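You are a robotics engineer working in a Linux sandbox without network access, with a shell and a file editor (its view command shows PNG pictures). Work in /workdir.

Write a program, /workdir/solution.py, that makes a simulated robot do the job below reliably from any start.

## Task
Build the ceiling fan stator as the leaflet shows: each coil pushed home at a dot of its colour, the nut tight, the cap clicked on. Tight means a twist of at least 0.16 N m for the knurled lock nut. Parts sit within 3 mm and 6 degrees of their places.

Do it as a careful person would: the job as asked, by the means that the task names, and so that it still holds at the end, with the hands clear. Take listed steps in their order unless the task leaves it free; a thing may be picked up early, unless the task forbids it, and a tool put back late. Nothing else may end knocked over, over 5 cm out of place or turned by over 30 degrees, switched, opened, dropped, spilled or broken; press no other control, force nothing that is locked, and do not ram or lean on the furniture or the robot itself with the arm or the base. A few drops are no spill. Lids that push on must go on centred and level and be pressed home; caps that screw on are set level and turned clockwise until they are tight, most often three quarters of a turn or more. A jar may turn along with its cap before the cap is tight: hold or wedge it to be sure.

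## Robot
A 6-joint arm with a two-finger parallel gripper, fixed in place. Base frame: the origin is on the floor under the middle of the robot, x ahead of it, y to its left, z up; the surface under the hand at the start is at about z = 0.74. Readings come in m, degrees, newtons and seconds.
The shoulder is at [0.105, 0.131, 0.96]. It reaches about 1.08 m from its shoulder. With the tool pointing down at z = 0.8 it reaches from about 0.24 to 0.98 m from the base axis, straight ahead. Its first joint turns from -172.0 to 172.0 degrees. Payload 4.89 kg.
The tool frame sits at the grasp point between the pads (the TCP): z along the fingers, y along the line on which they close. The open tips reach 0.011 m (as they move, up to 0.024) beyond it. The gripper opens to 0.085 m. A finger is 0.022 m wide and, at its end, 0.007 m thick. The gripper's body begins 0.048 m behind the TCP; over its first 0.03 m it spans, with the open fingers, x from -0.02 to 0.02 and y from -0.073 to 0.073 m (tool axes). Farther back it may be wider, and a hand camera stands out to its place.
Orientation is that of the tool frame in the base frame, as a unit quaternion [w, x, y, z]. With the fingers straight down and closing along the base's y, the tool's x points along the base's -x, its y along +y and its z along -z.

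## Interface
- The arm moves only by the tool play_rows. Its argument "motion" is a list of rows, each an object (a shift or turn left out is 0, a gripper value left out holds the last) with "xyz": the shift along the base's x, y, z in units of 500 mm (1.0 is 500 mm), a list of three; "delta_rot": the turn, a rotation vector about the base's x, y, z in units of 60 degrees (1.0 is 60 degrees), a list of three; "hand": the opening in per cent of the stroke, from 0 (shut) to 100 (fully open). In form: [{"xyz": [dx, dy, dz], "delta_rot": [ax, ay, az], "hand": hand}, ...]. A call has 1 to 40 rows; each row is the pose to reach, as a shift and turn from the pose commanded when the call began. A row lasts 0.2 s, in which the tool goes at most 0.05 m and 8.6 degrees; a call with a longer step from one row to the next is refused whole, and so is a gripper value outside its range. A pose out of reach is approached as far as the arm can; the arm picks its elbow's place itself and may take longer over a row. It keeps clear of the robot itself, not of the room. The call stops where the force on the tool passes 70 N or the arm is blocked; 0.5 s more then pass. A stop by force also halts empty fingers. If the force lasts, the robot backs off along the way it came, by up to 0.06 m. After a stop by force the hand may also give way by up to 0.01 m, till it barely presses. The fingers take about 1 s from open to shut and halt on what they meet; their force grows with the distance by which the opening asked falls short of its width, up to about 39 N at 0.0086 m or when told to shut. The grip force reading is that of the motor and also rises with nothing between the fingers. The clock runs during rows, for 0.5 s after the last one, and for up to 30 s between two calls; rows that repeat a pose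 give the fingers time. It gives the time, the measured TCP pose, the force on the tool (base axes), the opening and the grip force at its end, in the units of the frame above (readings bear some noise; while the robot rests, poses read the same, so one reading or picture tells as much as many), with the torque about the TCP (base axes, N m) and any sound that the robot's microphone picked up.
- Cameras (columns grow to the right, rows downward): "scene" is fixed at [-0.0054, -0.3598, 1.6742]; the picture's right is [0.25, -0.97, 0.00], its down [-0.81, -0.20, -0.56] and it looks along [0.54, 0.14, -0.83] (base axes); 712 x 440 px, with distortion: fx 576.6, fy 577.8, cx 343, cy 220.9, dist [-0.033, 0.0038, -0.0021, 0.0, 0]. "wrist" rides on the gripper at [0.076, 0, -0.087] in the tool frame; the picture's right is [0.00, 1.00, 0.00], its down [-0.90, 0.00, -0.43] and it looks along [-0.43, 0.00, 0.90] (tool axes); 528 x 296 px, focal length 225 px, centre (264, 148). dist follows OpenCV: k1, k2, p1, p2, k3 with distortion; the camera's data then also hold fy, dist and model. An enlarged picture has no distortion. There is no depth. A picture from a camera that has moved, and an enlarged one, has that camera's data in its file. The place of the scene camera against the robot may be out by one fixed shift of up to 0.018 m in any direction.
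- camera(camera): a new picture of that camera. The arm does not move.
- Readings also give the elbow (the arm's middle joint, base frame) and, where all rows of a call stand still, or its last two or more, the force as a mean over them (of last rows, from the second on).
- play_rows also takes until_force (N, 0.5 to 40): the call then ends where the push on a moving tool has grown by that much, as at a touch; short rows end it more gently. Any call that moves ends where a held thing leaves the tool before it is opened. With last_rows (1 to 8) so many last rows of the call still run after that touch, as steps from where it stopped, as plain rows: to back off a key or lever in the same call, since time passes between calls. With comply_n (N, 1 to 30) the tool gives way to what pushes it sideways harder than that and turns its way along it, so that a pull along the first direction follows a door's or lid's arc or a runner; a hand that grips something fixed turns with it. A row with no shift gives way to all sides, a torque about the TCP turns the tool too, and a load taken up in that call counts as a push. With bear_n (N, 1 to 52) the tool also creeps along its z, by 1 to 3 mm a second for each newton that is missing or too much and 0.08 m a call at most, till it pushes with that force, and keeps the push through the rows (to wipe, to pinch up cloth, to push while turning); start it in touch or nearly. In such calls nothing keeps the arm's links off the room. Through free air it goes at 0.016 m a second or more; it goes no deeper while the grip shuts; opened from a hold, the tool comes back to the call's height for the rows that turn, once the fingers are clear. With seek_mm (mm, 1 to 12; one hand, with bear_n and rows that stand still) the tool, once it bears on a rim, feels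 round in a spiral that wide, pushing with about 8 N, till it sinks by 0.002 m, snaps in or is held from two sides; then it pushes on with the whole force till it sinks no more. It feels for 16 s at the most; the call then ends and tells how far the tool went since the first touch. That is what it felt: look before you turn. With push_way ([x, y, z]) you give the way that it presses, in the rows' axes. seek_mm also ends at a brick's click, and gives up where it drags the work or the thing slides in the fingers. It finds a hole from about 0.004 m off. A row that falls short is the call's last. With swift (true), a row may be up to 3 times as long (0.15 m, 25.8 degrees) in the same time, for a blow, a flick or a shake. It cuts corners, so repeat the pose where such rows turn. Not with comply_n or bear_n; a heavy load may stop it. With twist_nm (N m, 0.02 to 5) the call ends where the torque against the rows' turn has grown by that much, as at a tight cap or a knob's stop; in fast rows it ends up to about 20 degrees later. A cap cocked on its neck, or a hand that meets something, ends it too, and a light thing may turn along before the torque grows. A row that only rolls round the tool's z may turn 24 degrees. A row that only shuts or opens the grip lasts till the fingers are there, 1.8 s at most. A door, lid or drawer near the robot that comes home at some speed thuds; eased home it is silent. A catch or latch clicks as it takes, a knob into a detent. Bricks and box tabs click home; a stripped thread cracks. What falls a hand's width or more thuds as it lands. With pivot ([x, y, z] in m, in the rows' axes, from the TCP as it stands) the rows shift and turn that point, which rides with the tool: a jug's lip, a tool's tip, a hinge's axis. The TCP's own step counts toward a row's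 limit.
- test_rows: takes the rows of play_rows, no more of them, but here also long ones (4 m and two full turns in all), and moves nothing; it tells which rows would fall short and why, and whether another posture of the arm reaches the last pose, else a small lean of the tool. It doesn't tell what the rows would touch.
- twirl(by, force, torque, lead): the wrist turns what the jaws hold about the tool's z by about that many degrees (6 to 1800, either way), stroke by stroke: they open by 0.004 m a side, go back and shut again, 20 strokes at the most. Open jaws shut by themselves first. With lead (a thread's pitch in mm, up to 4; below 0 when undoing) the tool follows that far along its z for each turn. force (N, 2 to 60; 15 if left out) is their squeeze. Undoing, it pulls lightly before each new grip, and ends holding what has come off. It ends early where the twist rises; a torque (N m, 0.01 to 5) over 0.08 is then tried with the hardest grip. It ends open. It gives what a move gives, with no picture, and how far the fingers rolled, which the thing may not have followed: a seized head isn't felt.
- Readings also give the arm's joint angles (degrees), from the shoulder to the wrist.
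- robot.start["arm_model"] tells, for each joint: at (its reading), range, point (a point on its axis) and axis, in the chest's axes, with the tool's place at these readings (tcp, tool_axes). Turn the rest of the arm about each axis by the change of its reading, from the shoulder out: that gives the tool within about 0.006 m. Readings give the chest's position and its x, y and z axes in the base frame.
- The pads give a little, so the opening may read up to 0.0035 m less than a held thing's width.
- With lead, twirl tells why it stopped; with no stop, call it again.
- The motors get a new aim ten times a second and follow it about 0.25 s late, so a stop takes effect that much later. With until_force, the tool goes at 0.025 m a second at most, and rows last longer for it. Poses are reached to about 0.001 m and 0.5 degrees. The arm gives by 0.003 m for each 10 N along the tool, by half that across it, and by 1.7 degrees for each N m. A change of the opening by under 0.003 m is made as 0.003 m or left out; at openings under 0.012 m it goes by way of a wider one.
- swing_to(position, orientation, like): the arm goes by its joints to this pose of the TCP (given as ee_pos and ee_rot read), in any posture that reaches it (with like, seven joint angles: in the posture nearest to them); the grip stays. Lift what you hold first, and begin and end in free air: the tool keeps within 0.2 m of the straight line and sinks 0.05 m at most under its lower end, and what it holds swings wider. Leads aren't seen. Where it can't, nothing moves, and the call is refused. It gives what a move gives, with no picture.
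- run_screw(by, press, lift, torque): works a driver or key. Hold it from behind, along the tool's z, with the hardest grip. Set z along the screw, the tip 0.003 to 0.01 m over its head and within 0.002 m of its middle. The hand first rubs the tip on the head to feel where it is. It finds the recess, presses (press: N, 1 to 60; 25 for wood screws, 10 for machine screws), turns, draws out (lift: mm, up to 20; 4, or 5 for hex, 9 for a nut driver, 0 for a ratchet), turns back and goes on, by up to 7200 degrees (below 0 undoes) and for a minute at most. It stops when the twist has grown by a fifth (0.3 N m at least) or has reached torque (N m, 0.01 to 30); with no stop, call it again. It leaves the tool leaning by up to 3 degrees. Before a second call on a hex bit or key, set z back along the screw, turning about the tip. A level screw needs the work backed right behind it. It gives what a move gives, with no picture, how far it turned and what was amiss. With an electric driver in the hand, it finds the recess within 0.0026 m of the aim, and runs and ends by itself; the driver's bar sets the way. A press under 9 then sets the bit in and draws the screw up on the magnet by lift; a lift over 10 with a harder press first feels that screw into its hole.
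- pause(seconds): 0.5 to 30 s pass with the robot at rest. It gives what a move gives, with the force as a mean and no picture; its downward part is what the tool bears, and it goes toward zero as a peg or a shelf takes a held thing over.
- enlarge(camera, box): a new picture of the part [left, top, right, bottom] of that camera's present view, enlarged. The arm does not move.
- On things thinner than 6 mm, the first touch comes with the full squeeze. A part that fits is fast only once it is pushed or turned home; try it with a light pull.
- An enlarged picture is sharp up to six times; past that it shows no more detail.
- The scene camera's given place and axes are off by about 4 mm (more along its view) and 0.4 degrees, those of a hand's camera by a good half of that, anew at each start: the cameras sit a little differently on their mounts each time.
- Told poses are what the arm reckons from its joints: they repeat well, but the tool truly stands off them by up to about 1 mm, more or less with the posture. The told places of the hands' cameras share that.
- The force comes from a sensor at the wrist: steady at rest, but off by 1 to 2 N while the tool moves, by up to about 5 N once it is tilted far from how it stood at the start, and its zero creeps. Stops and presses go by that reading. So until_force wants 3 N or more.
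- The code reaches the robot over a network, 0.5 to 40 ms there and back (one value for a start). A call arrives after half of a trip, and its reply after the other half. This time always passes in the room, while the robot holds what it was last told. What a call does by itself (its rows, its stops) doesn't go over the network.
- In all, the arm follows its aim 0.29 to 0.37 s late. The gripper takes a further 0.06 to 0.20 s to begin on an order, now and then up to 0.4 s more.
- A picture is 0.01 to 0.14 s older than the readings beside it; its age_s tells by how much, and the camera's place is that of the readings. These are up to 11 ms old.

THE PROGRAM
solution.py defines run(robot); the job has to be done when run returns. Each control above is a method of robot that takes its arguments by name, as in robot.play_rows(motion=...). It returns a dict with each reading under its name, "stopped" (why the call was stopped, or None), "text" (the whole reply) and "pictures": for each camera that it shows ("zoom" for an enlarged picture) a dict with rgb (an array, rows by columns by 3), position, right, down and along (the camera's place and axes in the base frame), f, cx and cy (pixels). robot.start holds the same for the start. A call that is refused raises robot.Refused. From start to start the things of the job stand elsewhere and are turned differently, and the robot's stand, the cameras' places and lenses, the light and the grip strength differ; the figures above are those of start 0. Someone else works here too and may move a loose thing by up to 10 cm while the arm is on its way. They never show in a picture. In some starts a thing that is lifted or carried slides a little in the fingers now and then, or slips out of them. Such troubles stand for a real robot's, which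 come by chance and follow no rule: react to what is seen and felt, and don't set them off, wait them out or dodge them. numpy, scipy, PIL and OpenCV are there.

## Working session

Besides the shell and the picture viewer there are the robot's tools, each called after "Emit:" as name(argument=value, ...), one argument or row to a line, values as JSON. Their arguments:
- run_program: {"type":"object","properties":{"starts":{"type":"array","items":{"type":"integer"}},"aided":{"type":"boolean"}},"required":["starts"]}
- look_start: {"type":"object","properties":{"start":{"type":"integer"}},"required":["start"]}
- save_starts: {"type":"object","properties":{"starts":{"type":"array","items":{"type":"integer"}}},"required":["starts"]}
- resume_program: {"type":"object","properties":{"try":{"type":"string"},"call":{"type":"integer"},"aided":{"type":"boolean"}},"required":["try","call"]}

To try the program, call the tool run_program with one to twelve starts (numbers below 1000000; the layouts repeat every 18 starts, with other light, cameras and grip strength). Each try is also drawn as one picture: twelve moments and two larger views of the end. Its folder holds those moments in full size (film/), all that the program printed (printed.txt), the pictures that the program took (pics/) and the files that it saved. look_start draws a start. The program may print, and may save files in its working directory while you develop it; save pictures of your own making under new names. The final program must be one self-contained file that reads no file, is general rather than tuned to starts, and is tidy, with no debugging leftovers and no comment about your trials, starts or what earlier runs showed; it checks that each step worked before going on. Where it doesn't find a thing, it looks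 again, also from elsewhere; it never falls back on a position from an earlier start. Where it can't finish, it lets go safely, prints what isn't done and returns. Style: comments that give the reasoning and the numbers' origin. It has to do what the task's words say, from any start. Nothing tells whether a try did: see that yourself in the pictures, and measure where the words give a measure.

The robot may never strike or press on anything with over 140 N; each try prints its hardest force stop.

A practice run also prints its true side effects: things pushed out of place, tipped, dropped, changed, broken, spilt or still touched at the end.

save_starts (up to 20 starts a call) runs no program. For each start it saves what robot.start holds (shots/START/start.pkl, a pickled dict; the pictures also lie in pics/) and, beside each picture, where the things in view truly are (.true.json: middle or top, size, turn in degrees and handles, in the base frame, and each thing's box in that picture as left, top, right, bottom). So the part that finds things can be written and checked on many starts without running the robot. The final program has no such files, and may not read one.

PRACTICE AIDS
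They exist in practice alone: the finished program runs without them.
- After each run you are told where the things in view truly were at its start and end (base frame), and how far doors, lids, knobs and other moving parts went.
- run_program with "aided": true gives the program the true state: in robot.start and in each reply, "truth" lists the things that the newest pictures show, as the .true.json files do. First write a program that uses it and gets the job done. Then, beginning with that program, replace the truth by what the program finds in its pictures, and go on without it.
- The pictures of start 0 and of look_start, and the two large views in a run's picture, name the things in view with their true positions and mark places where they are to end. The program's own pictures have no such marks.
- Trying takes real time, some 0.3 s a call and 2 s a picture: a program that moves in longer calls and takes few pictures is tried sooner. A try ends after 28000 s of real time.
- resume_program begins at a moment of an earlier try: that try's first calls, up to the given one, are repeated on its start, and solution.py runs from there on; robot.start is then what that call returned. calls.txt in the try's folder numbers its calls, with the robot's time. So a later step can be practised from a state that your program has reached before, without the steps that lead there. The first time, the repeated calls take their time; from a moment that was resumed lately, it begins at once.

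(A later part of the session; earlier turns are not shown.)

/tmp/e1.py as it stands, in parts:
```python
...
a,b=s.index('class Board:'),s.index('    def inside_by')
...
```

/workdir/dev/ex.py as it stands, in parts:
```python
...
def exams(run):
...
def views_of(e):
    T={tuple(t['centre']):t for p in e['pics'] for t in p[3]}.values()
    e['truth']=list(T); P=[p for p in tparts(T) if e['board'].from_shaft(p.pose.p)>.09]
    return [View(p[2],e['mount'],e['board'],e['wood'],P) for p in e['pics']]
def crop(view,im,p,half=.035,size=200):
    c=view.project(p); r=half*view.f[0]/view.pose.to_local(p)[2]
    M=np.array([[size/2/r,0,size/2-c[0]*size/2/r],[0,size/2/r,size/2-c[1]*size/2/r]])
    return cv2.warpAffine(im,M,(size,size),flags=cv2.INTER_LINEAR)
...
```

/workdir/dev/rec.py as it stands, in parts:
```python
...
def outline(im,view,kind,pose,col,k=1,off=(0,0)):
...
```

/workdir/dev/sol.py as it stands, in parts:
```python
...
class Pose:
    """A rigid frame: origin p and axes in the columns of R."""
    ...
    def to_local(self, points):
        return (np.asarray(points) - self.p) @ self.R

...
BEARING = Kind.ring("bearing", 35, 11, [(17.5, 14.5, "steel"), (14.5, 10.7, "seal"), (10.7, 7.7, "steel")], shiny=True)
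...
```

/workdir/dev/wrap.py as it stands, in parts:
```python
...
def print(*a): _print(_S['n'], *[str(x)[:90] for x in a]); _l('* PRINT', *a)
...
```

Emit:
run_program(
  starts=[116,123,124,125,126,127,128,129,131,132,136,137],
  aided=false,
)

```text
start 116: the program ran to its end; ended at 1508 s after 711 calls; force stops 0; side effects: none; picture: runs/033_start116/film.png
truly, at the start (base frame, m): red coil middle [0.76, -0.173, 0.766], turned -45.0 degrees; red coil middle [0.799, -0.135, 0.766], turned -45.0 degrees; yellow coil middle [0.8, -0.072, 0.766], turned -85.0 degrees; yellow coil middle [0.718, -0.131, 0.766], turned -135.0 degrees; blue coil middle [0.707, 0.014, 0.766], turned -91.0 degrees; blue coil middle [0.801, 0.031, 0.751], turned 144.0 degrees; red coil middle [0.669, -0.028, 0.766], turned 19.0 degrees; red coil middle [0.765, -0.105, 0.766], turned -117.0 degrees; yellow coil middle [0.675, -0.089, 0.766], turned -45.0 degrees; yellow coil middle [0.742, -0.05, 0.766], turned 150.0 degrees; blue coil middle [0.838, -0.096, 0.766], turned -45.0 degrees; blue coil middle [0.605, 0.041, 0.751], turned 5.0 degrees; joint cup middle [0.546, -0.376, 0.757], turned -52.0 degrees; shaft spacer middle [0.389, -0.47, 0.762], turned -163.0 degrees; shaft bearing middle [0.467, -0.279, 0.757], turned 96.0 degrees; fibre washer middle [0.392, -0.414, 0.763], turned -135.0 degrees
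truly, at the end (base frame, m): red coil middle [0.636, -0.199, 0.809], turned -135.0 degrees; red coil middle [0.578, -0.297, 0.809], turned 75.0 degrees; yellow coil middle [0.635, -0.283, 0.809], turned -45.0 degrees; yellow coil middle [0.579, -0.183, 0.809], turned 105.0 degrees; blue coil middle [0.537, -0.225, 0.809], turned -15.0 degrees; blue coil middle [0.651, -0.225, 0.809], turned -165.0 degrees; red coil middle [0.553, -0.282, 0.809], turned 45.0 degrees; red coil middle [0.61, -0.184, 0.809], turned 75.0 degrees; yellow coil middle [0.553, -0.198, 0.809], turned -45.0 degrees; yellow coil middle [0.609, -0.298, 0.809], turned -75.0 degrees; blue coil middle [0.537, -0.255, 0.809], turned 15.0 degrees; blue coil middle [0.651, -0.256, 0.809], turned -15.0 degrees; joint cup middle [0.594, -0.24, 0.821], turned -23.0 degrees; shaft spacer middle [0.594, -0.241, 0.829], turned -125.0 degrees; shaft bearing middle [0.594, -0.241, 0.844], turned 70.0 degrees; knurled lock nut middle [0.594, -0.24, 0.858], turned 6.0 degrees
160 Trying again: the coil has slid too far in the fingers
708 The stator is built.

start 123: the program ran to its end; ended at 1459 s after 708 calls; force stops 0; side effects: none; picture: runs/033_start123/film.png
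truly, at the start (base frame, m): red coil middle [0.911, -0.276, 0.766], turned -34.0 degrees; red coil middle [0.944, -0.234, 0.766], turned 118.0 degrees; yellow coil middle [0.955, -0.125, 0.766], turned 126.0 degrees; yellow coil middle [0.859, -0.202, 0.766], turned -135.0 degrees; blue coil middle [0.848, 0.003, 0.766], turned 179.0 degrees; blue coil middle [0.931, -0.07, 0.766], turned -78.0 degrees; red coil middle [0.735, -0.03, 0.751], turned -124.0 degrees; red coil middle [0.899, -0.176, 0.766], turned 136.0 degrees; yellow coil middle [0.798, -0.161, 0.766], turned 138.0 degrees; yellow coil middle [0.885, -0.101, 0.766], turned 141.0 degrees; blue coil middle [0.996, -0.183, 0.766], turned 121.0 degrees; blue coil middle [0.706, -0.086, 0.754], turned -72.0 degrees; joint cup middle [0.631, -0.463, 0.757], turned 40.0 degrees; shaft spacer middle [0.485, -0.472, 0.762], turned 119.0 degrees; shaft bearing middle [0.592, -0.39, 0.757], turned 56.0 degrees; fibre washer middle [0.534, -0.484, 0.763], turned -135.0 degrees
truly, at the end (base frame, m): red coil middle [0.778, -0.27, 0.809], turned -135.0 degrees; red coil middle [0.694, -0.353, 0.809], turned -135.0 degrees; yellow coil middle [0.777, -0.354, 0.809], turned 135.0 degrees; yellow coil middle [0.695, -0.269, 0.809], turned 135.0 degrees; blue coil middle [0.793, -0.327, 0.809], turned -15.0 degrees; blue coil middle [0.679, -0.326, 0.809], turned 15.0 degrees; red coil middle [0.72, -0.368, 0.809], turned -105.0 degrees; red coil middle [0.752, -0.255, 0.809], turned 75.0 degrees; yellow coil middle [0.721, -0.254, 0.809], turned 105.0 degrees; yellow coil middle [0.75, -0.369, 0.809], turned -75.0 degrees; blue coil middle [0.679, -0.296, 0.809], turned 165.0 degrees; blue coil middle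 [0.793, -0.297, 0.809], turned 14.0 degrees; joint cup middle [0.736, -0.311, 0.821], turned 47.0 degrees; shaft spacer middle [0.735, -0.311, 0.829], turned 167.0 degrees; shaft bearing middle [0.736, -0.312, 0.844], turned 68.0 degrees; knurled lock nut middle [0.736, -0.311, 0.859], turned -116.0 degrees
705 The stator is built.

start 124: the program ran to its end; ended at 1666 s after 836 calls; force stops 1, the hardest at 70 N; side effects: none; picture: runs/033_start124/film.png
truly, at the start (base frame, m): red coil middle [0.826, -0.199, 0.766], turned 36.0 degrees; red coil middle [0.879, -0.176, 0.766], turned -97.0 degrees; yellow coil middle [0.905, -0.048, 0.766], turned 1.0 degrees; yellow coil middle [0.772, -0.132, 0.766], turned -78.0 degrees; blue coil middle [0.738, 0.098, 0.754], turned -87.0 degrees; blue coil middle [0.846, 0.001, 0.766], turned -89.0 degrees; red coil middle [0.709, 0.03, 0.766], turned 9.0 degrees; red coil middle [0.844, -0.091, 0.766], turned -168.0 degrees; yellow coil middle [0.727, -0.105, 0.766], turned 28.0 degrees; yellow coil middle [0.785, -0.049, 0.766], turned -45.0 degrees; blue coil middle [0.919, -0.132, 0.766], turned -3.0 degrees; blue coil middle [0.675, -0.033, 0.766], turned 114.0 degrees; joint cup middle [0.522, -0.358, 0.757], turned 79.0 degrees; shaft spacer middle [0.452, -0.497, 0.751], turned 134.0 degrees; shaft bearing middle [0.366, -0.388, 0.755], turned 17.0 degrees; fibre washer middle [0.463, -0.414, 0.763], turned -135.0 degrees
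truly, at the end (base frame, m): red coil middle [0.707, -0.199, 0.809], turned -135.0 degrees; red coil middle [0.681, -0.184, 0.809], turned -105.0 degrees; yellow coil middle [0.68, -0.298, 0.809], turned 105.0 degrees; yellow coil middle [0.65, -0.184, 0.809], turned -75.0 degrees; blue coil middle [0.722, -0.226, 0.809], turned 15.0 degrees; blue coil middle [0.722, -0.256, 0.809], turned 165.0 degrees; red coil middle [0.65, -0.298, 0.809], turned 75.0 degrees; red coil middle [0.624, -0.283, 0.809], turned -135.0 degrees; yellow coil middle [0.707, -0.283, 0.809], turned -44.0 degrees; yellow coil middle [0.624, -0.199, 0.809], turned -44.0 degrees; blue coil middle [0.608, -0.256, 0.809], turned 15.0 degrees; blue coil middle [0.608, -0.225, 0.809], turned 165.0 degrees; joint cup middle [0.666, -0.241, 0.821], turned 89.0 degrees; shaft spacer middle [0.665, -0.241, 0.829], turned 58.0 degrees; shaft bearing middle [0.666, -0.241, 0.844], turned 32.0 degrees; knurled lock nut middle [0.665, -0.241, 0.859], turned -5.0 degrees
670 Trying again: the fingers did not close on the bearing
833 The stator is built.

start 125: the program ran to its end; ended at 1494 s after 709 calls; force stops 0; side effects: none; picture: runs/033_start125/film.png
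truly, at the start (base frame, m): red coil middle [0.84, -0.294, 0.766], turned 26.0 degrees; red coil middle [0.828, -0.229, 0.766], turned -156.0 degrees; yellow coil middle [0.831, -0.159, 0.766], turned -135.0 degrees; yellow coil middle [0.753, -0.237, 0.766], turned -135.0 degrees; blue coil middle [0.728, -0.058, 0.766], turned 151.0 degrees; blue coil middle [0.788, -0.117, 0.766], turned -45.0 degrees; red coil middle [0.667, -0.09, 0.766], turned -16.0 degrees; red coil middle [0.792, -0.198, 0.766], turned -135.0 degrees; yellow coil middle [0.697, -0.214, 0.766], turned -1.0 degrees; yellow coil middle [0.75, -0.156, 0.766], turned -45.0 degrees; blue coil middle [0.889, -0.19, 0.766], turned 92.0 degrees; blue coil middle [0.646, -0.188, 0.766], turned -75.0 degrees; joint cup middle [0.544, -0.549, 0.757], turned -38.0 degrees; shaft spacer middle [0.408, -0.435, 0.762], turned 108.0 degrees; shaft bearing middle [0.587, -0.477, 0.757], turned -124.0 degrees; fibre washer middle [0.428, -0.52, 0.763], turned -135.0 degrees
truly, at the end (base frame, m): red coil middle [0.671, -0.305, 0.809], turned -135.0 degrees; red coil middle [0.646, -0.29, 0.809], turned 75.0 degrees; yellow coil middle [0.671, -0.389, 0.809], turned 135.0 degrees; yellow coil middle [0.588, -0.305, 0.809], turned 135.0 degrees; blue coil middle [0.687, -0.332, 0.809], turned 15.0 degrees; blue coil middle [0.573, -0.362, 0.809], turned 15.0 degrees; red coil middle [0.588, -0.389, 0.809], turned 45.0 degrees; red coil middle [0.614, -0.404, 0.809], turned -105.0 degrees; yellow coil middle [0.615, -0.29, 0.809], turned -75.0 degrees; yellow coil middle [0.644, -0.404, 0.809], turned 105.0 degrees; blue coil middle [0.686, -0.363, 0.809], turned -15.0 degrees; blue coil middle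 [0.573, -0.331, 0.809], turned -15.0 degrees; joint cup middle [0.629, -0.347, 0.821], turned -26.0 degrees; shaft spacer middle [0.63, -0.347, 0.829], turned 123.0 degrees; shaft bearing middle [0.63, -0.347, 0.844], turned -87.0 degrees; knurled lock nut middle [0.63, -0.347, 0.858], turned 129.0 degrees
80 Trying again: the part slipped out of the fingers
118 Trying again: the fingers did not close on the red coil
570 Trying again: the part slipped out of the fingers
706 The stator is built.

start 126: the program ran to its end; ended at 1558 s after 750 calls; force stops 0; side effects: none; picture: runs/033_start126/film.png
truly, at the start (base frame, m): red coil middle [0.767, -0.279, 0.766], turned 87.0 degrees; red coil middle [0.817, -0.235, 0.766], turned 82.0 degrees; yellow coil middle [0.793, -0.101, 0.766], turned -75.0 degrees; yellow coil middle [0.694, -0.183, 0.766], turned 48.0 degrees; blue coil middle [0.732, 0.03, 0.751], turned 118.0 degrees; blue coil middle [0.789, -0.031, 0.751], turned -121.0 degrees; red coil middle [0.672, -0.078, 0.766], turned -135.0 degrees; red coil middle [0.739, -0.163, 0.766], turned -113.0 degrees; yellow coil middle [0.664, -0.139, 0.766], turned 78.0 degrees; yellow coil middle [0.714, -0.12, 0.766], turned -45.0 degrees; blue coil middle [0.878, -0.183, 0.766], turned 7.0 degrees; blue coil middle [0.598, -0.052, 0.76], turned 87.0 degrees; joint cup middle [0.421, -0.57, 0.757], turned 126.0 degrees; shaft spacer middle [0.548, -0.434, 0.762], turned -78.0 degrees; shaft bearing middle [0.525, -0.504, 0.757], turned -135.0 degrees; fibre washer middle [0.392, -0.484, 0.763], turned -135.0 degrees
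truly, at the end (base frame, m): red coil middle [0.636, -0.27, 0.809], turned 45.0 degrees; red coil middle [0.61, -0.254, 0.809], turned 75.0 degrees; yellow coil middle [0.636, -0.353, 0.809], turned -45.0 degrees; yellow coil middle [0.579, -0.254, 0.809], turned -75.0 degrees; blue coil middle [0.651, -0.296, 0.809], turned 15.0 degrees; blue coil middle [0.651, -0.327, 0.809], turned 165.0 degrees; red coil middle [0.553, -0.353, 0.809], turned -135.0 degrees; red coil middle [0.579, -0.368, 0.809], turned 75.0 degrees; yellow coil middle [0.553, -0.269, 0.809], turned 135.0 degrees; yellow coil middle [0.609, -0.368, 0.809], turned 105.0 degrees; blue coil middle [0.537, -0.296, 0.809], turned -15.0 degrees; blue coil middle [0.537, -0.326, 0.809], turned 15.0 degrees; joint cup middle [0.594, -0.311, 0.821], turned 96.0 degrees; shaft spacer middle [0.595, -0.311, 0.829], turned -65.0 degrees; shaft bearing middle [0.594, -0.311, 0.844], turned -118.0 degrees; knurled lock nut middle [0.594, -0.311, 0.858], turned -115.0 degrees
558 Trying again: the part slipped out of the fingers
718 Trying again: the part slipped out of the fingers
747 The stator is built.

start 127: the program ran to its end; ended at 1364 s after 671 calls; force stops 0; side effects: none; picture: runs/033_start127/film.png
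truly, at the start (base frame, m): red coil middle [0.749, -0.183, 0.766], turned -90.0 degrees; red coil middle [0.799, -0.134, 0.766], turned -45.0 degrees; yellow coil middle [0.795, -0.053, 0.766], turned -135.0 degrees; yellow coil middle [0.718, -0.131, 0.766], turned -135.0 degrees; blue coil middle [0.668, 0.093, 0.754], turned 73.0 degrees; blue coil middle [0.753, -0.011, 0.766], turned -45.0 degrees; red coil middle [0.655, 0.035, 0.766], turned 142.0 degrees; red coil middle [0.732, -0.087, 0.766], turned -31.0 degrees; yellow coil middle [0.675, -0.088, 0.766], turned -45.0 degrees; yellow coil middle [0.709, -0.023, 0.766], turned -5.0 degrees; blue coil middle [0.883, -0.056, 0.751], turned 170.0 degrees; blue coil middle [0.613, -0.086, 0.766], turned -149.0 degrees; joint cup middle [0.485, -0.484, 0.757], turned 165.0 degrees; shaft spacer middle [0.452, -0.377, 0.762], turned -159.0 degrees; shaft bearing middle [0.472, -0.312, 0.757], turned -82.0 degrees; fibre washer middle [0.392, -0.414, 0.763], turned -135.0 degrees
truly, at the end (base frame, m): red coil middle [0.636, -0.199, 0.809], turned -135.0 degrees; red coil middle [0.553, -0.283, 0.809], turned 45.0 degrees; yellow coil middle [0.636, -0.283, 0.809], turned 135.0 degrees; yellow coil middle [0.58, -0.184, 0.809], turned 105.0 degrees; blue coil middle [0.651, -0.257, 0.809], turned -15.0 degrees; blue coil middle [0.537, -0.256, 0.809], turned 15.0 degrees; red coil middle [0.578, -0.298, 0.809], turned -105.0 degrees; red coil middle [0.61, -0.184, 0.809], turned -105.0 degrees; yellow coil middle [0.553, -0.199, 0.809], turned -45.0 degrees; yellow coil middle [0.609, -0.298, 0.809], turned 105.0 degrees; blue coil middle [0.651, -0.226, 0.809], turned 15.0 degrees; blue coil middle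 [0.537, -0.225, 0.809], turned 165.0 degrees; joint cup middle [0.595, -0.241, 0.821], turned -172.0 degrees; shaft spacer middle [0.595, -0.241, 0.829], turned -137.0 degrees; shaft bearing middle [0.595, -0.241, 0.844], turned -112.0 degrees; knurled lock nut middle [0.594, -0.241, 0.858], turned 6.0 degrees
668 The stator is built.

start 128: the program ran to its end; ended at 1326 s after 656 calls; force stops 0; side effects: none; picture: runs/033_start128/film.png
truly, at the start (base frame, m): red coil middle [0.901, -0.157, 0.766], turned 105.0 degrees; red coil middle [0.885, -0.097, 0.766], turned -79.0 degrees; yellow coil middle [0.94, 0.04, 0.751], turned -34.0 degrees; yellow coil middle [0.812, -0.129, 0.766], turned -78.0 degrees; blue coil middle [0.799, 0.092, 0.766], turned 126.0 degrees; blue coil middle [0.859, 0.025, 0.766], turned -45.0 degrees; red coil middle [0.732, 0.043, 0.766], turned -71.0 degrees; red coil middle [0.863, -0.034, 0.766], turned 178.0 degrees; yellow coil middle [0.781, -0.053, 0.766], turned -45.0 degrees; yellow coil middle [0.82, -0.014, 0.766], turned -45.0 degrees; blue coil middle [0.962, -0.1, 0.766], turned -75.0 degrees; blue coil middle [0.749, 0.004, 0.766], turned 39.0 degrees; joint cup middle [0.62, -0.418, 0.757], turned -31.0 degrees; shaft spacer middle [0.579, -0.276, 0.762], turned 18.0 degrees; shaft bearing middle [0.552, -0.325, 0.757], turned -135.0 degrees; fibre washer middle [0.499, -0.378, 0.763], turned -135.0 degrees
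truly, at the end (base frame, m): red coil middle [0.742, -0.164, 0.809], turned 45.0 degrees; red coil middle [0.716, -0.148, 0.809], turned -105.0 degrees; yellow coil middle [0.741, -0.247, 0.809], turned -45.0 degrees; yellow coil middle [0.685, -0.148, 0.809], turned -75.0 degrees; blue coil middle [0.757, -0.19, 0.809], turned 15.0 degrees; blue coil middle [0.643, -0.22, 0.809], turned 15.0 degrees; red coil middle [0.685, -0.262, 0.809], turned 75.0 degrees; red coil middle [0.658, -0.247, 0.809], turned -135.0 degrees; yellow coil middle [0.659, -0.163, 0.809], turned -45.0 degrees; yellow coil middle [0.715, -0.262, 0.809], turned 105.0 degrees; blue coil middle [0.757, -0.221, 0.809], turned -15.0 degrees; blue coil middle [0.643, -0.189, 0.809], turned -15.0 degrees; joint cup middle [0.7, -0.205, 0.821], turned -15.0 degrees; shaft spacer middle [0.701, -0.205, 0.829], turned 81.0 degrees; shaft bearing middle [0.7, -0.205, 0.844], turned -119.0 degrees; knurled lock nut middle [0.7, -0.205, 0.858], turned -24.0 degrees
653 The stator is built.

start 129: the program ran to its end; ended at 1395 s after 654 calls; force stops 0; side effects: none; picture: runs/033_start129/film.png
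truly, at the start (base frame, m): red coil middle [0.891, -0.279, 0.766], turned 166.0 degrees; red coil middle [0.908, -0.226, 0.766], turned 172.0 degrees; yellow coil middle [0.949, -0.14, 0.766], turned -65.0 degrees; yellow coil middle [0.839, -0.236, 0.766], turned 74.0 degrees; blue coil middle [0.782, -0.013, 0.754], turned 50.0 degrees; blue coil middle [0.919, -0.078, 0.766], turned -152.0 degrees; red coil middle [0.813, -0.078, 0.766], turned -135.0 degrees; red coil middle [0.898, -0.163, 0.766], turned -135.0 degrees; yellow coil middle [0.826, -0.181, 0.766], turned 160.0 degrees; yellow coil middle [0.856, -0.12, 0.766], turned -45.0 degrees; blue coil middle [1.013, -0.158, 0.766], turned 90.0 degrees; blue coil middle [0.739, -0.104, 0.766], turned -70.0 degrees; joint cup middle [0.678, -0.486, 0.757], turned -62.0 degrees; shaft spacer middle [0.676, -0.399, 0.762], turned 38.0 degrees; shaft bearing middle [0.597, -0.379, 0.757], turned -51.0 degrees; fibre washer middle [0.534, -0.484, 0.763], turned -135.0 degrees
truly, at the end (base frame, m): red coil middle [0.777, -0.27, 0.809], turned 45.0 degrees; red coil middle [0.752, -0.255, 0.809], turned 75.0 degrees; yellow coil middle [0.777, -0.354, 0.809], turned -45.0 degrees; yellow coil middle [0.721, -0.255, 0.809], turned 105.0 degrees; blue coil middle [0.793, -0.297, 0.809], turned -165.0 degrees; blue coil middle [0.679, -0.327, 0.809], turned -165.0 degrees; red coil middle [0.72, -0.369, 0.809], turned -105.0 degrees; red coil middle [0.694, -0.353, 0.809], turned -135.0 degrees; yellow coil middle [0.694, -0.269, 0.809], turned 135.0 degrees; yellow coil middle [0.75, -0.369, 0.809], turned 105.0 degrees; blue coil middle [0.793, -0.328, 0.809], turned -15.0 degrees; blue coil middle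 [0.679, -0.296, 0.809], turned -15.0 degrees; joint cup middle [0.736, -0.312, 0.821], turned -52.0 degrees; shaft spacer middle [0.736, -0.312, 0.829], turned -43.0 degrees; shaft bearing middle [0.736, -0.312, 0.844], turned -49.0 degrees; knurled lock nut middle [0.736, -0.312, 0.858], turned -74.0 degrees
651 The stator is built.

start 131: the program ran to its end; ended at 2146 s after 1046 calls; force stops 0; side effects: none; picture: runs/033_start131/film.png
truly, at the start (base frame, m): red coil middle [0.843, -0.376, 0.766], turned 113.0 degrees; red coil middle [0.925, -0.347, 0.766], turned 23.0 degrees; yellow coil middle [0.902, -0.23, 0.766], turned -135.0 degrees; yellow coil middle [0.812, -0.328, 0.766], turned -149.0 degrees; blue coil middle [0.776, -0.125, 0.766], turned -14.0 degrees; blue coil middle [0.884, -0.174, 0.766], turned 172.0 degrees; red coil middle [0.687, -0.153, 0.751], turned -95.0 degrees; red coil middle [0.863, -0.269, 0.766], turned -135.0 degrees; yellow coil middle [0.727, -0.266, 0.766], turned 32.0 degrees; yellow coil middle [0.82, -0.226, 0.766], turned -45.0 degrees; blue coil middle [1.0, -0.251, 0.751], turned -179.0 degrees; blue coil middle [0.69, -0.218, 0.766], turned -159.0 degrees; joint cup middle [0.578, -0.562, 0.757], turned 179.0 degrees; shaft spacer middle [0.505, -0.653, 0.762], turned -171.0 degrees; shaft bearing middle [0.554, -0.447, 0.757], turned -82.0 degrees; fibre washer middle [0.498, -0.591, 0.763], turned -135.0 degrees
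truly, at the end (base frame, m): red coil middle [0.742, -0.376, 0.809], turned 45.0 degrees; red coil middle [0.659, -0.459, 0.809], turned -135.0 degrees; yellow coil middle [0.742, -0.46, 0.809], turned 135.0 degrees; yellow coil middle [0.686, -0.361, 0.809], turned -75.0 degrees; blue coil middle [0.643, -0.433, 0.809], turned 15.0 degrees; blue coil middle [0.757, -0.434, 0.809], turned 165.0 degrees; red coil middle [0.684, -0.475, 0.809], turned 75.0 degrees; red coil middle [0.716, -0.361, 0.809], turned 75.0 degrees; yellow coil middle [0.659, -0.375, 0.809], turned -45.0 degrees; yellow coil middle [0.715, -0.475, 0.809], turned 105.0 degrees; blue coil middle [0.757, -0.403, 0.809], turned -165.0 degrees; blue coil middle [0.644, -0.402, 0.809], turned 165.0 degrees; joint cup middle [0.7, -0.418, 0.821], turned -165.0 degrees; shaft spacer middle [0.7, -0.418, 0.829], turned -156.0 degrees; shaft bearing middle [0.701, -0.418, 0.844], turned -87.0 degrees; knurled lock nut middle [0.7, -0.418, 0.858], turned -117.0 degrees
100 Trying again: the coil has slid too far in the fingers
166 Trying again: the part slipped out of the fingers
185 Trying again: the part slipped out of the fingers
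403 Trying again: the coil has slid too far in the fingers
500 Trying again: the part slipped out of the fingers
708 Trying again: the part slipped out of the fingers
1043 The stator is built.

start 132: the program ran to its end; ended at 1577 s after 798 calls; force stops 0; side effects: none; picture: runs/033_start132/film.png
truly, at the start (base frame, m): red coil middle [0.96, -0.206, 0.766], turned 128.0 degrees; red coil middle [0.976, -0.17, 0.766], turned -45.0 degrees; yellow coil middle [0.989, -0.098, 0.766], turned 84.0 degrees; yellow coil middle [0.888, -0.191, 0.766], turned -8.0 degrees; blue coil middle [0.841, 0.063, 0.754], turned 100.0 degrees; blue coil middle [0.999, -0.026, 0.751], turned -166.0 degrees; red coil middle [0.786, 0.013, 0.754], turned -59.0 degrees; red coil middle [0.933, -0.127, 0.766], turned -135.0 degrees; yellow coil middle [0.852, -0.124, 0.766], turned -45.0 degrees; yellow coil middle [0.891, -0.085, 0.766], turned -45.0 degrees; blue coil middle [1.015, -0.131, 0.766], turned -45.0 degrees; blue coil middle [0.718, -0.051, 0.751], turned -122.0 degrees; joint cup middle [0.737, -0.424, 0.757], turned 161.0 degrees; shaft spacer middle [0.595, -0.309, 0.762], turned -126.0 degrees; shaft bearing middle [0.665, -0.341, 0.757], turned 148.0 degrees; fibre washer middle [0.569, -0.449, 0.763], turned -135.0 degrees
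truly, at the end (base frame, m): red coil middle [0.787, -0.219, 0.809], turned 75.0 degrees; red coil middle [0.813, -0.234, 0.809], turned -135.0 degrees; yellow coil middle [0.812, -0.318, 0.809], turned 135.0 degrees; yellow coil middle [0.756, -0.219, 0.809], turned -75.0 degrees; blue coil middle [0.828, -0.261, 0.809], turned -165.0 degrees; blue coil middle [0.828, -0.292, 0.809], turned 165.0 degrees; red coil middle [0.755, -0.333, 0.809], turned -105.0 degrees; red coil middle [0.729, -0.318, 0.809], turned -135.0 degrees; yellow coil middle [0.73, -0.234, 0.809], turned -46.0 degrees; yellow coil middle [0.785, -0.333, 0.809], turned 105.0 degrees; blue coil middle [0.714, -0.26, 0.809], turned -15.0 degrees; blue coil middle [0.714, -0.291, 0.809], turned -165.0 degrees; joint cup middle [0.771, -0.276, 0.821], turned 173.0 degrees; shaft spacer middle [0.771, -0.276, 0.829], turned -112.0 degrees; shaft bearing middle [0.771, -0.276, 0.844], turned 118.0 degrees; knurled lock nut middle [0.771, -0.276, 0.859], turned 2.0 degrees
71 Trying again: the fingers did not close on the red coil
795 The stator is built.

start 136: the program ran to its end; ended at 1368 s after 678 calls; force stops 0; side effects: none; picture: runs/033_start136/film.png
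truly, at the start (base frame, m): red coil middle [0.824, -0.163, 0.766], turned -59.0 degrees; red coil middle [0.87, -0.134, 0.766], turned -45.0 degrees; yellow coil middle [0.88, -0.076, 0.766], turned -9.0 degrees; yellow coil middle [0.788, -0.131, 0.766], turned -135.0 degrees; blue coil middle [0.732, 0.105, 0.751], turned -123.0 degrees; blue coil middle [0.824, -0.011, 0.766], turned -45.0 degrees; red coil middle [0.709, 0.06, 0.754], turned 86.0 degrees; red coil middle [0.827, -0.092, 0.766], turned -135.0 degrees; yellow coil middle [0.746, -0.088, 0.766], turned -45.0 degrees; yellow coil middle [0.785, -0.049, 0.766], turned -45.0 degrees; blue coil middle [0.951, -0.1, 0.766], turned -126.0 degrees; blue coil middle [0.706, -0.001, 0.766], turned -143.0 degrees; joint cup middle [0.561, -0.46, 0.757], turned -166.0 degrees; shaft spacer middle [0.616, -0.375, 0.762], turned 36.0 degrees; shaft bearing middle [0.544, -0.305, 0.757], turned -59.0 degrees; fibre washer middle [0.463, -0.414, 0.763], turned -135.0 degrees
truly, at the end (base frame, m): red coil middle [0.707, -0.199, 0.809], turned -135.0 degrees; red coil middle [0.623, -0.283, 0.809], turned 45.0 degrees; yellow coil middle [0.706, -0.283, 0.809], turned -45.0 degrees; yellow coil middle [0.65, -0.184, 0.809], turned 105.0 degrees; blue coil middle [0.722, -0.226, 0.809], turned -165.0 degrees; blue coil middle [0.608, -0.256, 0.809], turned 15.0 degrees; red coil middle [0.649, -0.298, 0.809], turned 75.0 degrees; red coil middle [0.681, -0.184, 0.809], turned 75.0 degrees; yellow coil middle [0.624, -0.199, 0.809], turned -45.0 degrees; yellow coil middle [0.68, -0.298, 0.809], turned 105.0 degrees; blue coil middle [0.722, -0.257, 0.809], turned -15.0 degrees; blue coil middle [0.608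, -0.225, 0.809], turned 165.0 degrees; joint cup middle [0.665, -0.241, 0.821], turned -170.0 degrees; shaft spacer middle [0.665, -0.241, 0.829], turned 63.0 degrees; shaft bearing middle [0.665, -0.241, 0.844], turned -78.0 degrees; knurled lock nut middle [0.665, -0.241, 0.859], turned -27.0 degrees
675 The stator is built.

start 137: the program ran to its end; ended at 1948 s after 980 calls; force stops 0; side effects: none; picture: runs/033_start137/film.png
truly, at the start (base frame, m): red coil middle [0.921, -0.293, 0.766], turned 38.0 degrees; red coil middle [0.976, -0.241, 0.766], turned -45.0 degrees; yellow coil middle [1.037, -0.14, 0.751], turned 147.0 degrees; yellow coil middle [0.894, -0.237, 0.766], turned -135.0 degrees; blue coil middle [0.84, -0.013, 0.754], turned -166.0 degrees; blue coil middle [0.917, -0.148, 0.766], turned -27.0 degrees; red coil middle [0.845, -0.13, 0.766], turned -1.0 degrees; red coil middle [0.933, -0.198, 0.766], turned -135.0 degrees; yellow coil middle [0.822, -0.222, 0.766], turned 6.0 degrees; yellow coil middle [0.877, -0.176, 0.766], turned -60.0 degrees; blue coil middle [1.063, -0.169, 0.751], turned 131.0 degrees; blue coil middle [0.752, -0.105, 0.754], turned -79.0 degrees; joint cup middle [0.682, -0.542, 0.757], turned -64.0 degrees; shaft spacer middle [0.503, -0.511, 0.762], turned -151.0 degrees; shaft bearing middle [0.713, -0.454, 0.757], turned 85.0 degrees; fibre washer middle [0.569, -0.52, 0.763], turned -135.0 degrees
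truly, at the end (base frame, m): red coil middle [0.813, -0.305, 0.809], turned 45.0 degrees; red coil middle [0.755, -0.404, 0.809], turned 75.0 degrees; yellow coil middle [0.812, -0.389, 0.809], turned -45.0 degrees; yellow coil middle [0.73, -0.305, 0.809], turned -45.0 degrees; blue coil middle [0.828, -0.332, 0.809], turned 15.0 degrees; blue coil middle [0.714, -0.331, 0.809], turned -15.0 degrees; red coil middle [0.729, -0.389, 0.809], turned 45.0 degrees; red coil middle [0.787, -0.29, 0.809], turned 75.0 degrees; yellow coil middle [0.756, -0.29, 0.809], turned 105.0 degrees; yellow coil middle [0.785, -0.404, 0.809], turned 105.0 degrees; blue coil middle [0.828, -0.363, 0.809], turned 165.0 degrees; blue coil middle [0.714, -0.362, 0.809], turned 15.0 degrees; joint cup middle [0.771, -0.347, 0.821], turned -57.0 degrees; shaft spacer middle [0.771, -0.347, 0.829], turned 33.0 degrees; shaft bearing middle [0.771, -0.347, 0.844], turned 138.0 degrees; knurled lock nut middle [0.771, -0.347, 0.859], turned 168.0 degrees
237 Trying again: the fingers did not close on the yellow coil
252 Trying again: the part slipped out of the fingers
375 Trying again: a finger met something on its way down
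433 Trying again: the part slipped out of the fingers
580 Trying again: the part slipped out of the fingers
798 Trying again: the part slipped out of the fingers
977 The stator is built.
```

```bash
cd /workdir; n=$(grep -n -m1 'stops so far' runs/033_start124/log.txt | cut -d: -f1); sed -n "$((n-16)),$((n+40))p" runs/033_start124/log.txt | grep -v enlarge | sed "s/'stops so far: 1'//" | cut -c1-260
```

```text
#655 1174.6 play_ 3  [0.3411, -0.4076, 0.9255] [0.4, -0.5, -0.5] 0.01 0.0848 0.0 
#656 1176.1 play_ 4  [0.3907, -0.4067, 0.9256] [-0.5, -0.6, 0.1] 0.02 0.0848 0.1 
#657 1177.3 play_ 3  [0.3907, -0.4068, 0.9206] [-0.3, -0.2, 0.8] 0.01 0.0848 0.0 
#659 1178.7 play_ 3  [0.3909, -0.4067, 0.926] [0.2, -1.0, -0.3] 0.0 0.0853 0.1 
#660 1180.4 play_ 5  [0.5062, -0.4056, 0.9255] [0.0, -0.3, 0.2] -0.01 0.0848 0.1 
#661 1181.7 play_ 3  [0.506, -0.4056, 0.9204] [0.0, -0.6, 0.4] -0.01 0.0848 0.0 
* examine bearing [0.366, -0.389, 0.754] tilt 34 yaw 105 q 1.00 rest 1 -> bearing [0.366, -0.39, 0.754] tilt 33 yaw -99 q 0.77 rest 0 [] 2.3s
* pick bearing final False tilt -10 w 35.0 open 48.7 gap 2.2 skew 16 lean 0 then -39 roll -77
#663 1192.6 play_ 3  [0.5061, -0.4057, 0.9256] [-0.3, -0.6, -0.6] 0.0 0.0853 0.2 
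#664 1196.2 play_ 15  [0.3752, -0.3872, 0.9257] [0.3, -0.3, 0.6] -0.01 0.0491 0.0 
#665 1198.1 play_ 6  [0.3754, -0.3878, 0.8087] [-0.2, 0.4, 0.6] 0.01 0.0489 0.1 
#666 1200.5 play_ 7 {'until_force': 5} [0.3698, -0.3889, 0.7749] [0.7, -0.1, 1.0] 0.02 0.0491 0.2 ['stopped in row 7: the force on the tool changed by as much as was asked; the commanded pose now lies on the ro']
#667 1201.9 play_ 1  [0.3701, -0.3906, 0.7827] [-0.5, -2.7, 3.3] -0.04 0.0165 6.1 
#668 1202.5 play_ 1  [0.3698, -0.3891, 0.778] [1.1, -1.3, 3.4] 0.0 0.0057 0.2 ['stops so far: 1, the hardest at 70 N', 'stopped in row 1: the force on the tool passed its limit at 70 N (the readings are from after the stop); the c']
#669 1203.8 play_ 3  [0.375, -0.3865, 0.8077] [0.5, -0.4, -0.5] 0.0 0.0483 0.1 ['stops so far: 1, the hardest at 70 N']
#670 1205.1 play_ 3  [0.3758, -0.3879, 0.8085] [0.3, 0.0, 0.2] 0.0 0.0483 0.1 ['stops so far: 1, the hardest at 70 N']
* PRINT Trying again: the fingers did not close on the bearing
#671 1207.5 play_ 9  [0.3758, -0.3878, 0.9358] [-0.1, 0.1, 0.3] -0.01 0.0483 0.0 ['stops so far: 1, the hardest at 70 N']
#672 1209.8 play_ 7  [0.3722, -0.4203, 0.9262] [0.2, -0.2, 0.1] 0.03 0.0853 0.1 ['stops so far: 1, the hardest at 70 N']
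#673 1211.0 play_ 3  [0.3721, -0.4201, 0.9202] [0.4, -0.9, 0.1] 0.02 0.0853 0.0 ['stops so far: 1, the hardest at 70 N']
#675 1212.5 play_ 3  [0.3721, -0.4201, 0.9257] [-0.3, -0.7, -0.3] 0.01 0.0853 0.0 ['stops so far: 1, the hardest at 70 N']
#676 1213.9 play_ 4  [0.3927, -0.3751, 0.9257] [0.0, -1.2, 0.0] 0.02 0.0853 0.1 ['stops so far: 1, the hardest at 70 N']
#677 1215.2 play_ 3  [0.3929, -0.3746, 0.9207] [-0.2, -0.2, 0.4] 0.01 0.0853 0.1 ['stops so far: 1, the hardest at 70 N']
#679 1216.6 play_ 3  [0.3928, -0.3744, 0.9258] [0.4, -1.0, -0.4] 0.0 0.0853 0.1 ['stops so far: 1, the hardest at 70 N']
#680 1218.2 play_ 5  [0.4405, -0.2701, 0.9261] [-0.1, -0.5, -0.5] -0.01 0.0853 0.0 ['stops so far: 1, the hardest at 70 N']
#681 1219.5 play_ 3  [0.4405, -0.2697, 0.9205] [0.2, -1.1, 0.5] 0.0 0.0853 0.1 ['stops so far: 1, the hardest at 70 N']
* examine bearing [0.366, -0.39, 0.754] tilt 33 yaw -99 q 0.77 rest 0 -> bearing [0.357, -0.414, 0.745] tilt 2 yaw -61 q 0.44 rest 0 [] 2.2s
* pick bearing final False tilt -20 w 35.0 open 47.0 gap 1.6 skew 0 lean -2 then -19 roll -84
#683 1225.5 play_ 3  [0.4406, -0.2701, 0.9256] [0.1, -0.3, 0.2] 0.01 0.0853 0.1 ['stops so far: 1, the hardest at 70 N']
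#684 1228.0 play_ 9  [0.374, -0.4044, 0.9256] [0.7, 0.8, 1.2] 0.07 0.0473 0.0 ['stops so far: 1, the hardest at 70 N']
#685 1230.1 play_ 7  [0.3743, -0.4048, 0.7966] [0.1, 0.0, 1.6] 0.01 0.0473 0.1 ['stops so far: 1, the hardest at 70 N']
#686 1232.1 play_ 7 {'until_force': 5} [0.3637, -0.4102, 0.765] [0.7, 0.3, 4.5] 0.05 0.0473 0.0 ['stops so far: 1, the hardest at 70 N']
#687 1234.0 play_ 1  [0.364, -0.4101, 0.7662] [-0.1, 3.5, 11.4] 0.02 0.0348 37.8 ['stops so far: 1, the hardest at 70 N']
* lift from -29.1
#688 1235.8 play_ 5  [0.374, -0.4039, 0.7964] [0.3, -0.1, 0.6] 0.0 0.0348 37.6 ['stops so far: 1, the hardest at 70 N']
* lifted [10.3, 6.2, 32.9]
* set_down [0.53, -0.359, 0.776] 0.4s
#689 1237.8 play_ 4  [0.3739, -0.4038, 0.8278] [0.2, 0.7, 0.0] 0.03 0.0348 38.2 ['stops so far: 1, the hardest at 70 N']
#690 1240.5 play_ 10  [0.531, -0.3599, 0.8275] [-0.1, 0.7, 0.2] 0.01 0.0348 37.3 ['stops so far: 1, the hardest at 70 N']
#691 1242.0 play_ 4  [0.5313, -0.36, 0.797] [0.3, 0.7, 1.2] 0.04 0.0348 37.7 ['stops so far: 1, the hardest at 70 N']
#692 1244.9 play_ 12 {'until_force': 3.5} [0.5311, -0.36, 0.7784] [0.8, 0.6, 0.2] 0.05 0.0348 37.8 ['stops so far: 1, the hardest at 70 N', 'stopped in row 12: the force on the tool changed by as much as was asked; the commanded pose now lies on the r']
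* let go bearing [-139.9, -115.7, -61.7]
#693 1246.2 play_ 1  [0.5311, -0.3599, 0.7784] [0.7, 1.0, 0.3] 0.06 0.0467 0.0 ['stops so far: 1, the hardest at 70 N']
#694 1247.7 play_ 4  [0.5403, -0.366, 0.8118] [0.4, 0.6, 0.5] 0.04 0.0467 0.0 ['stops so far: 1, the hardest at 70 N']
#695 1248.9 play_ 3  [0.541, -0.3668, 0.8108] [0.5, 1.5, 0.5] 0.07 0.0467 0.1 ['stops so far: 1, the hardest at 70 N']
#696 1251.0 play_ 6  [0.5412, -0.367, 0.9253] [0.0, 0.9, 0.2] 0.05 0.0467 0.0 ['stops so far: 1, the hardest at 70 N']
#697 1253.0 play_ 7  [0.5432, -0.3811, 0.9251] [0.0, -0.3, -0.4] 0.03 0.0853 0.0 ['stops so far: 1, the hardest at 70 N']
#699 1254.7 play_ 4  [0.543, -0.331, 0.9252] [0.2, -0.9, -0.2] -0.02 0.0853 0.1 ['stops so far: 1, the hardest at 70 N']
#701 1256.5 play_ 5  [0.5415, -0.2161, 0.9252] [0.2, -1.1, -0.1] 0.01 0.0853 0.1 ['stops so far: 1, the hardest at 70 N']
```

```bash
cd /workdir; export OMP_NUM_THREADS=1; for r in runs/*_start{16,34,52,70,88,106,124}; do [ -f $r/log.txt ] && { echo $r; grep -E '^\* (examine bearing|pick bearing|PRINT.*bearing)' $r/log.txt | head -5 | cut -c1-190; }; done
cat > /tmp/b.py <<'E'
import sys; sys.path.insert(0,'/workdir/dev')
from ex import *
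E=[e for e in exams('033_start124') if e['kind'] is BEARING]
ims=[]
for e in E[:3]:
    V=views_of(e); P=Pose(*e['res'][:2]); print(e['n'],e['board'].frame.to_local(P.p),e['board'].frame.R.T@P.R[:,2])
    ims+=[crop(v,outline(v.rgb.copy(),v,BEARING,P,(0,255,0)),P.p,.07,320) for v in V]
cv2.imwrite('/tmp/b.png',np.vstack([np.hstack(ims[i:i+3]) for i in range(0,len(ims),3)])[...,::-1])
E
python3 /tmp/b.py
```

```text
runs/017_start16
* PRINT Gave up: no free spot on the board. Not done: spacer, bearing, washer, nut, cap
runs/018_start52
* examine bearing [0.366, -0.387, 0.753] tilt 27 yaw -140 q 0.33 rest 0 -> bearing [0.366, -0.388, 0.754] tilt 35 yaw -119 q 0.52 rest 0 [('shaft bearing', [-0.4, 1.0, 0.2], 19.0, 36)] 0.7s
* pick bearing final False tilt -19 w 35.0 open 47.5 gap 3.6 skew 3 lean 17 then -50 roll -75
* examine bearing [0.365, -0.387, 0.754] tilt 34 yaw 105 q 1.00 rest 1 -> bearing [0.363, -0.388, 0.753] tilt 30 yaw -160 q 0.53 rest 0 [('shaft bearing', [-0.4, 0.6, 0.2], 24.0, 31)] 0.7s
* pick bearing final False tilt -10 w 35.0 open 48.6 gap 1.3 skew 14 lean 0 then -36 roll -77
* examine bearing [0.745, -0.482, 0.758] tilt 78 yaw 119 q 0.25 rest 0 -> None None 0.7s
runs/024_start52
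* examine bearing [0.366, -0.387, 0.754] tilt 36 yaw -161 q 0.46 rest 0 -> bearing [0.366, -0.388, 0.754] tilt 35 yaw -140 q 0.65 rest 0 [('shaft bearing', [-0.3, 0.1, 0.3], 19.0, 37)] 0.7s
* pick bearing final False tilt -10 w 35.0 open 47.0 gap 4.3 skew 0 lean 17 then 21 roll 30
* examine bearing [0.455, -0.424, 0.771] tilt 0 yaw -13 q 1.00 rest 1 -> bearing [0.451, -0.426, 0.765] tilt 29 yaw -120 q 0.80 rest 0 [('shaft bearing', [-0.3, 1.1, 0.0], 26.0, 31)] 0.7s
* pick bearing final False tilt 0 w 35.0 open 47.0 gap 12.0 skew 0 lean -0 then 29 roll 76
* examine bearing [0.548, -0.401, 0.76] tilt 0 yaw 114 q 1.00 rest 1 -> bearing [0.547, -0.4, 0.757] tilt 0 yaw 180 q 0.95 rest 1 [('shaft bearing', [-0.8, 0.5, 0.2], -171.0, 0)] 0.6s
runs/021_start70
* examine bearing [0.685, -0.546, 0.754] tilt 31 yaw -80 q 0.15 rest 0 -> None None 0.8s
* PRINT Gave up: no loose bearing is to be seen. Not done: bearing, washer, nut, cap, last check
runs/024_start70
* examine bearing [0.367, -0.387, 0.755] tilt 38 yaw -121 q 0.27 rest 0 -> bearing [0.366, -0.388, 0.755] tilt 34 yaw -122 q 0.41 rest 0 [('shaft bearing', [0.4, 0.7, 0.5], 19.0, 36)] 0.8s
* pick bearing final False tilt -20 w 35.0 open 47.0 gap -0.3 skew 0 lean -8 then -54 roll -118
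* examine bearing [0.366, -0.388, 0.755] tilt 34 yaw -122 q 0.41 rest 0 -> bearing [0.366, -0.388, 0.755] tilt 34 yaw -119 q 0.40 rest 0 [('shaft bearing', [0.4, 0.6, 0.5], 19.0, 36)] 0.8s
* pick bearing final False tilt 0 w 35.0 open 48.7 gap 0.7 skew 18 lean 17 then -0 roll -32
* PRINT Trying again: the fingers did not close on the bearing
runs/030_start70
* examine bearing [0.367, -0.387, 0.755] tilt 37 yaw -119 q 0.77 rest 0 -> bearing [0.367, -0.388, 0.755] tilt 36 yaw -161 q 0.75 rest 0 [('shaft bearing', [1.0, 0.2, -0.2], 18.0, 38)] 2.0s
* pick bearing final False tilt -0 w 35.0 open 47.0 gap 1.4 skew 0 lean 0 then -36 roll -112
* examine bearing [0.523, -0.354, 0.761] tilt 1 yaw 56 q 1.00 rest 1 -> bearing [0.522, -0.353, 0.758] tilt 0 yaw -0 q 0.91 rest 1 [('shaft bearing', [-0.5, 0.6, 0.6], -53.0, 0)] 1.6s
* pick bearing final True tilt 0 w 35.0 open 47.0 gap 7.1 skew 0 lean -0 then 0 roll -6
runs/031_start70
* examine bearing [0.367, -0.387, 0.755] tilt 37 yaw -119 q 0.77 rest 0 -> bearing [0.367, -0.388, 0.755] tilt 36 yaw -119 q 0.74 rest 0 [('shaft bearing', [1.0, 0.2, -0.3], 18.0, 38)] 1.9s
* pick bearing final False tilt -10 w 35.0 open 47.0 gap 3.2 skew 0 lean -17 then -42 roll -138
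* examine bearing [0.523, -0.354, 0.762] tilt 0 yaw 56 q 1.00 rest 1 -> bearing [0.523, -0.353, 0.758] tilt 0 yaw 160 q 0.92 rest 1 [('shaft bearing', [-0.7, -0.4, 0.6], -84.0, 0)] 1.4s
* pick bearing final True tilt -0 w 35.0 open 47.0 gap 7.1 skew 0 lean 0 then 0 roll -6
* PRINT Trying again: the fingers did not close on the bearing
runs/026_start106
* examine bearing [0.366, -0.387, 0.755] tilt 37 yaw -140 q 0.76 rest 0 -> bearing [0.366, -0.388, 0.754] tilt 35 yaw -140 q 0.79 rest 0 [] 1.0s
* pick bearing final False tilt 0 w 35.0 open 48.7 gap 4.8 skew 19 lean 17 then -0 roll -32
* PRINT Trying again: the fingers did not close on the bearing
* examine bearing [0.366, -0.388, 0.754] tilt 35 yaw -140 q 0.79 rest 0 -> bearing [0.353, -0.399, 0.745] tilt 0 yaw -0 q 0.32 rest 1 [] 0.9s
* pick bearing final False tilt 20 w 35.0 open 47.0 gap 1.0 skew 0 lean 0 then 20 roll 58
runs/033_start124
* examine bearing [0.367, -0.388, 0.755] tilt 37 yaw -119 q 0.67 rest 0 -> bearing [0.367, -0.389, 0.754] tilt 35 yaw -119 q 0.75 rest 0 [] 2.4s
* pick bearing final False tilt -19 w 35.0 open 47.5 gap 3.7 skew 3 lean 17 then -50 roll -75
* examine bearing [0.366, -0.389, 0.754] tilt 34 yaw 105 q 1.00 rest 1 -> bearing [0.366, -0.39, 0.754] tilt 33 yaw -99 q 0.77 rest 0 [] 2.3s
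* pick bearing final False tilt -10 w 35.0 open 48.7 gap 2.2 skew 16 lean 0 then -39 roll -77
* PRINT Trying again: the fingers did not close on the bearing
637 [-0.31487153  0.10976208  0.00255447] [-0.57442188  0.00111449  0.81855865]
662 [-0.31567841  0.10936104  0.00219663] [-0.54842814  0.001911    0.83619551]
682 [-0.3390576   0.0991011  -0.00721367] [0.02065963 0.02930741 0.99935692]
```

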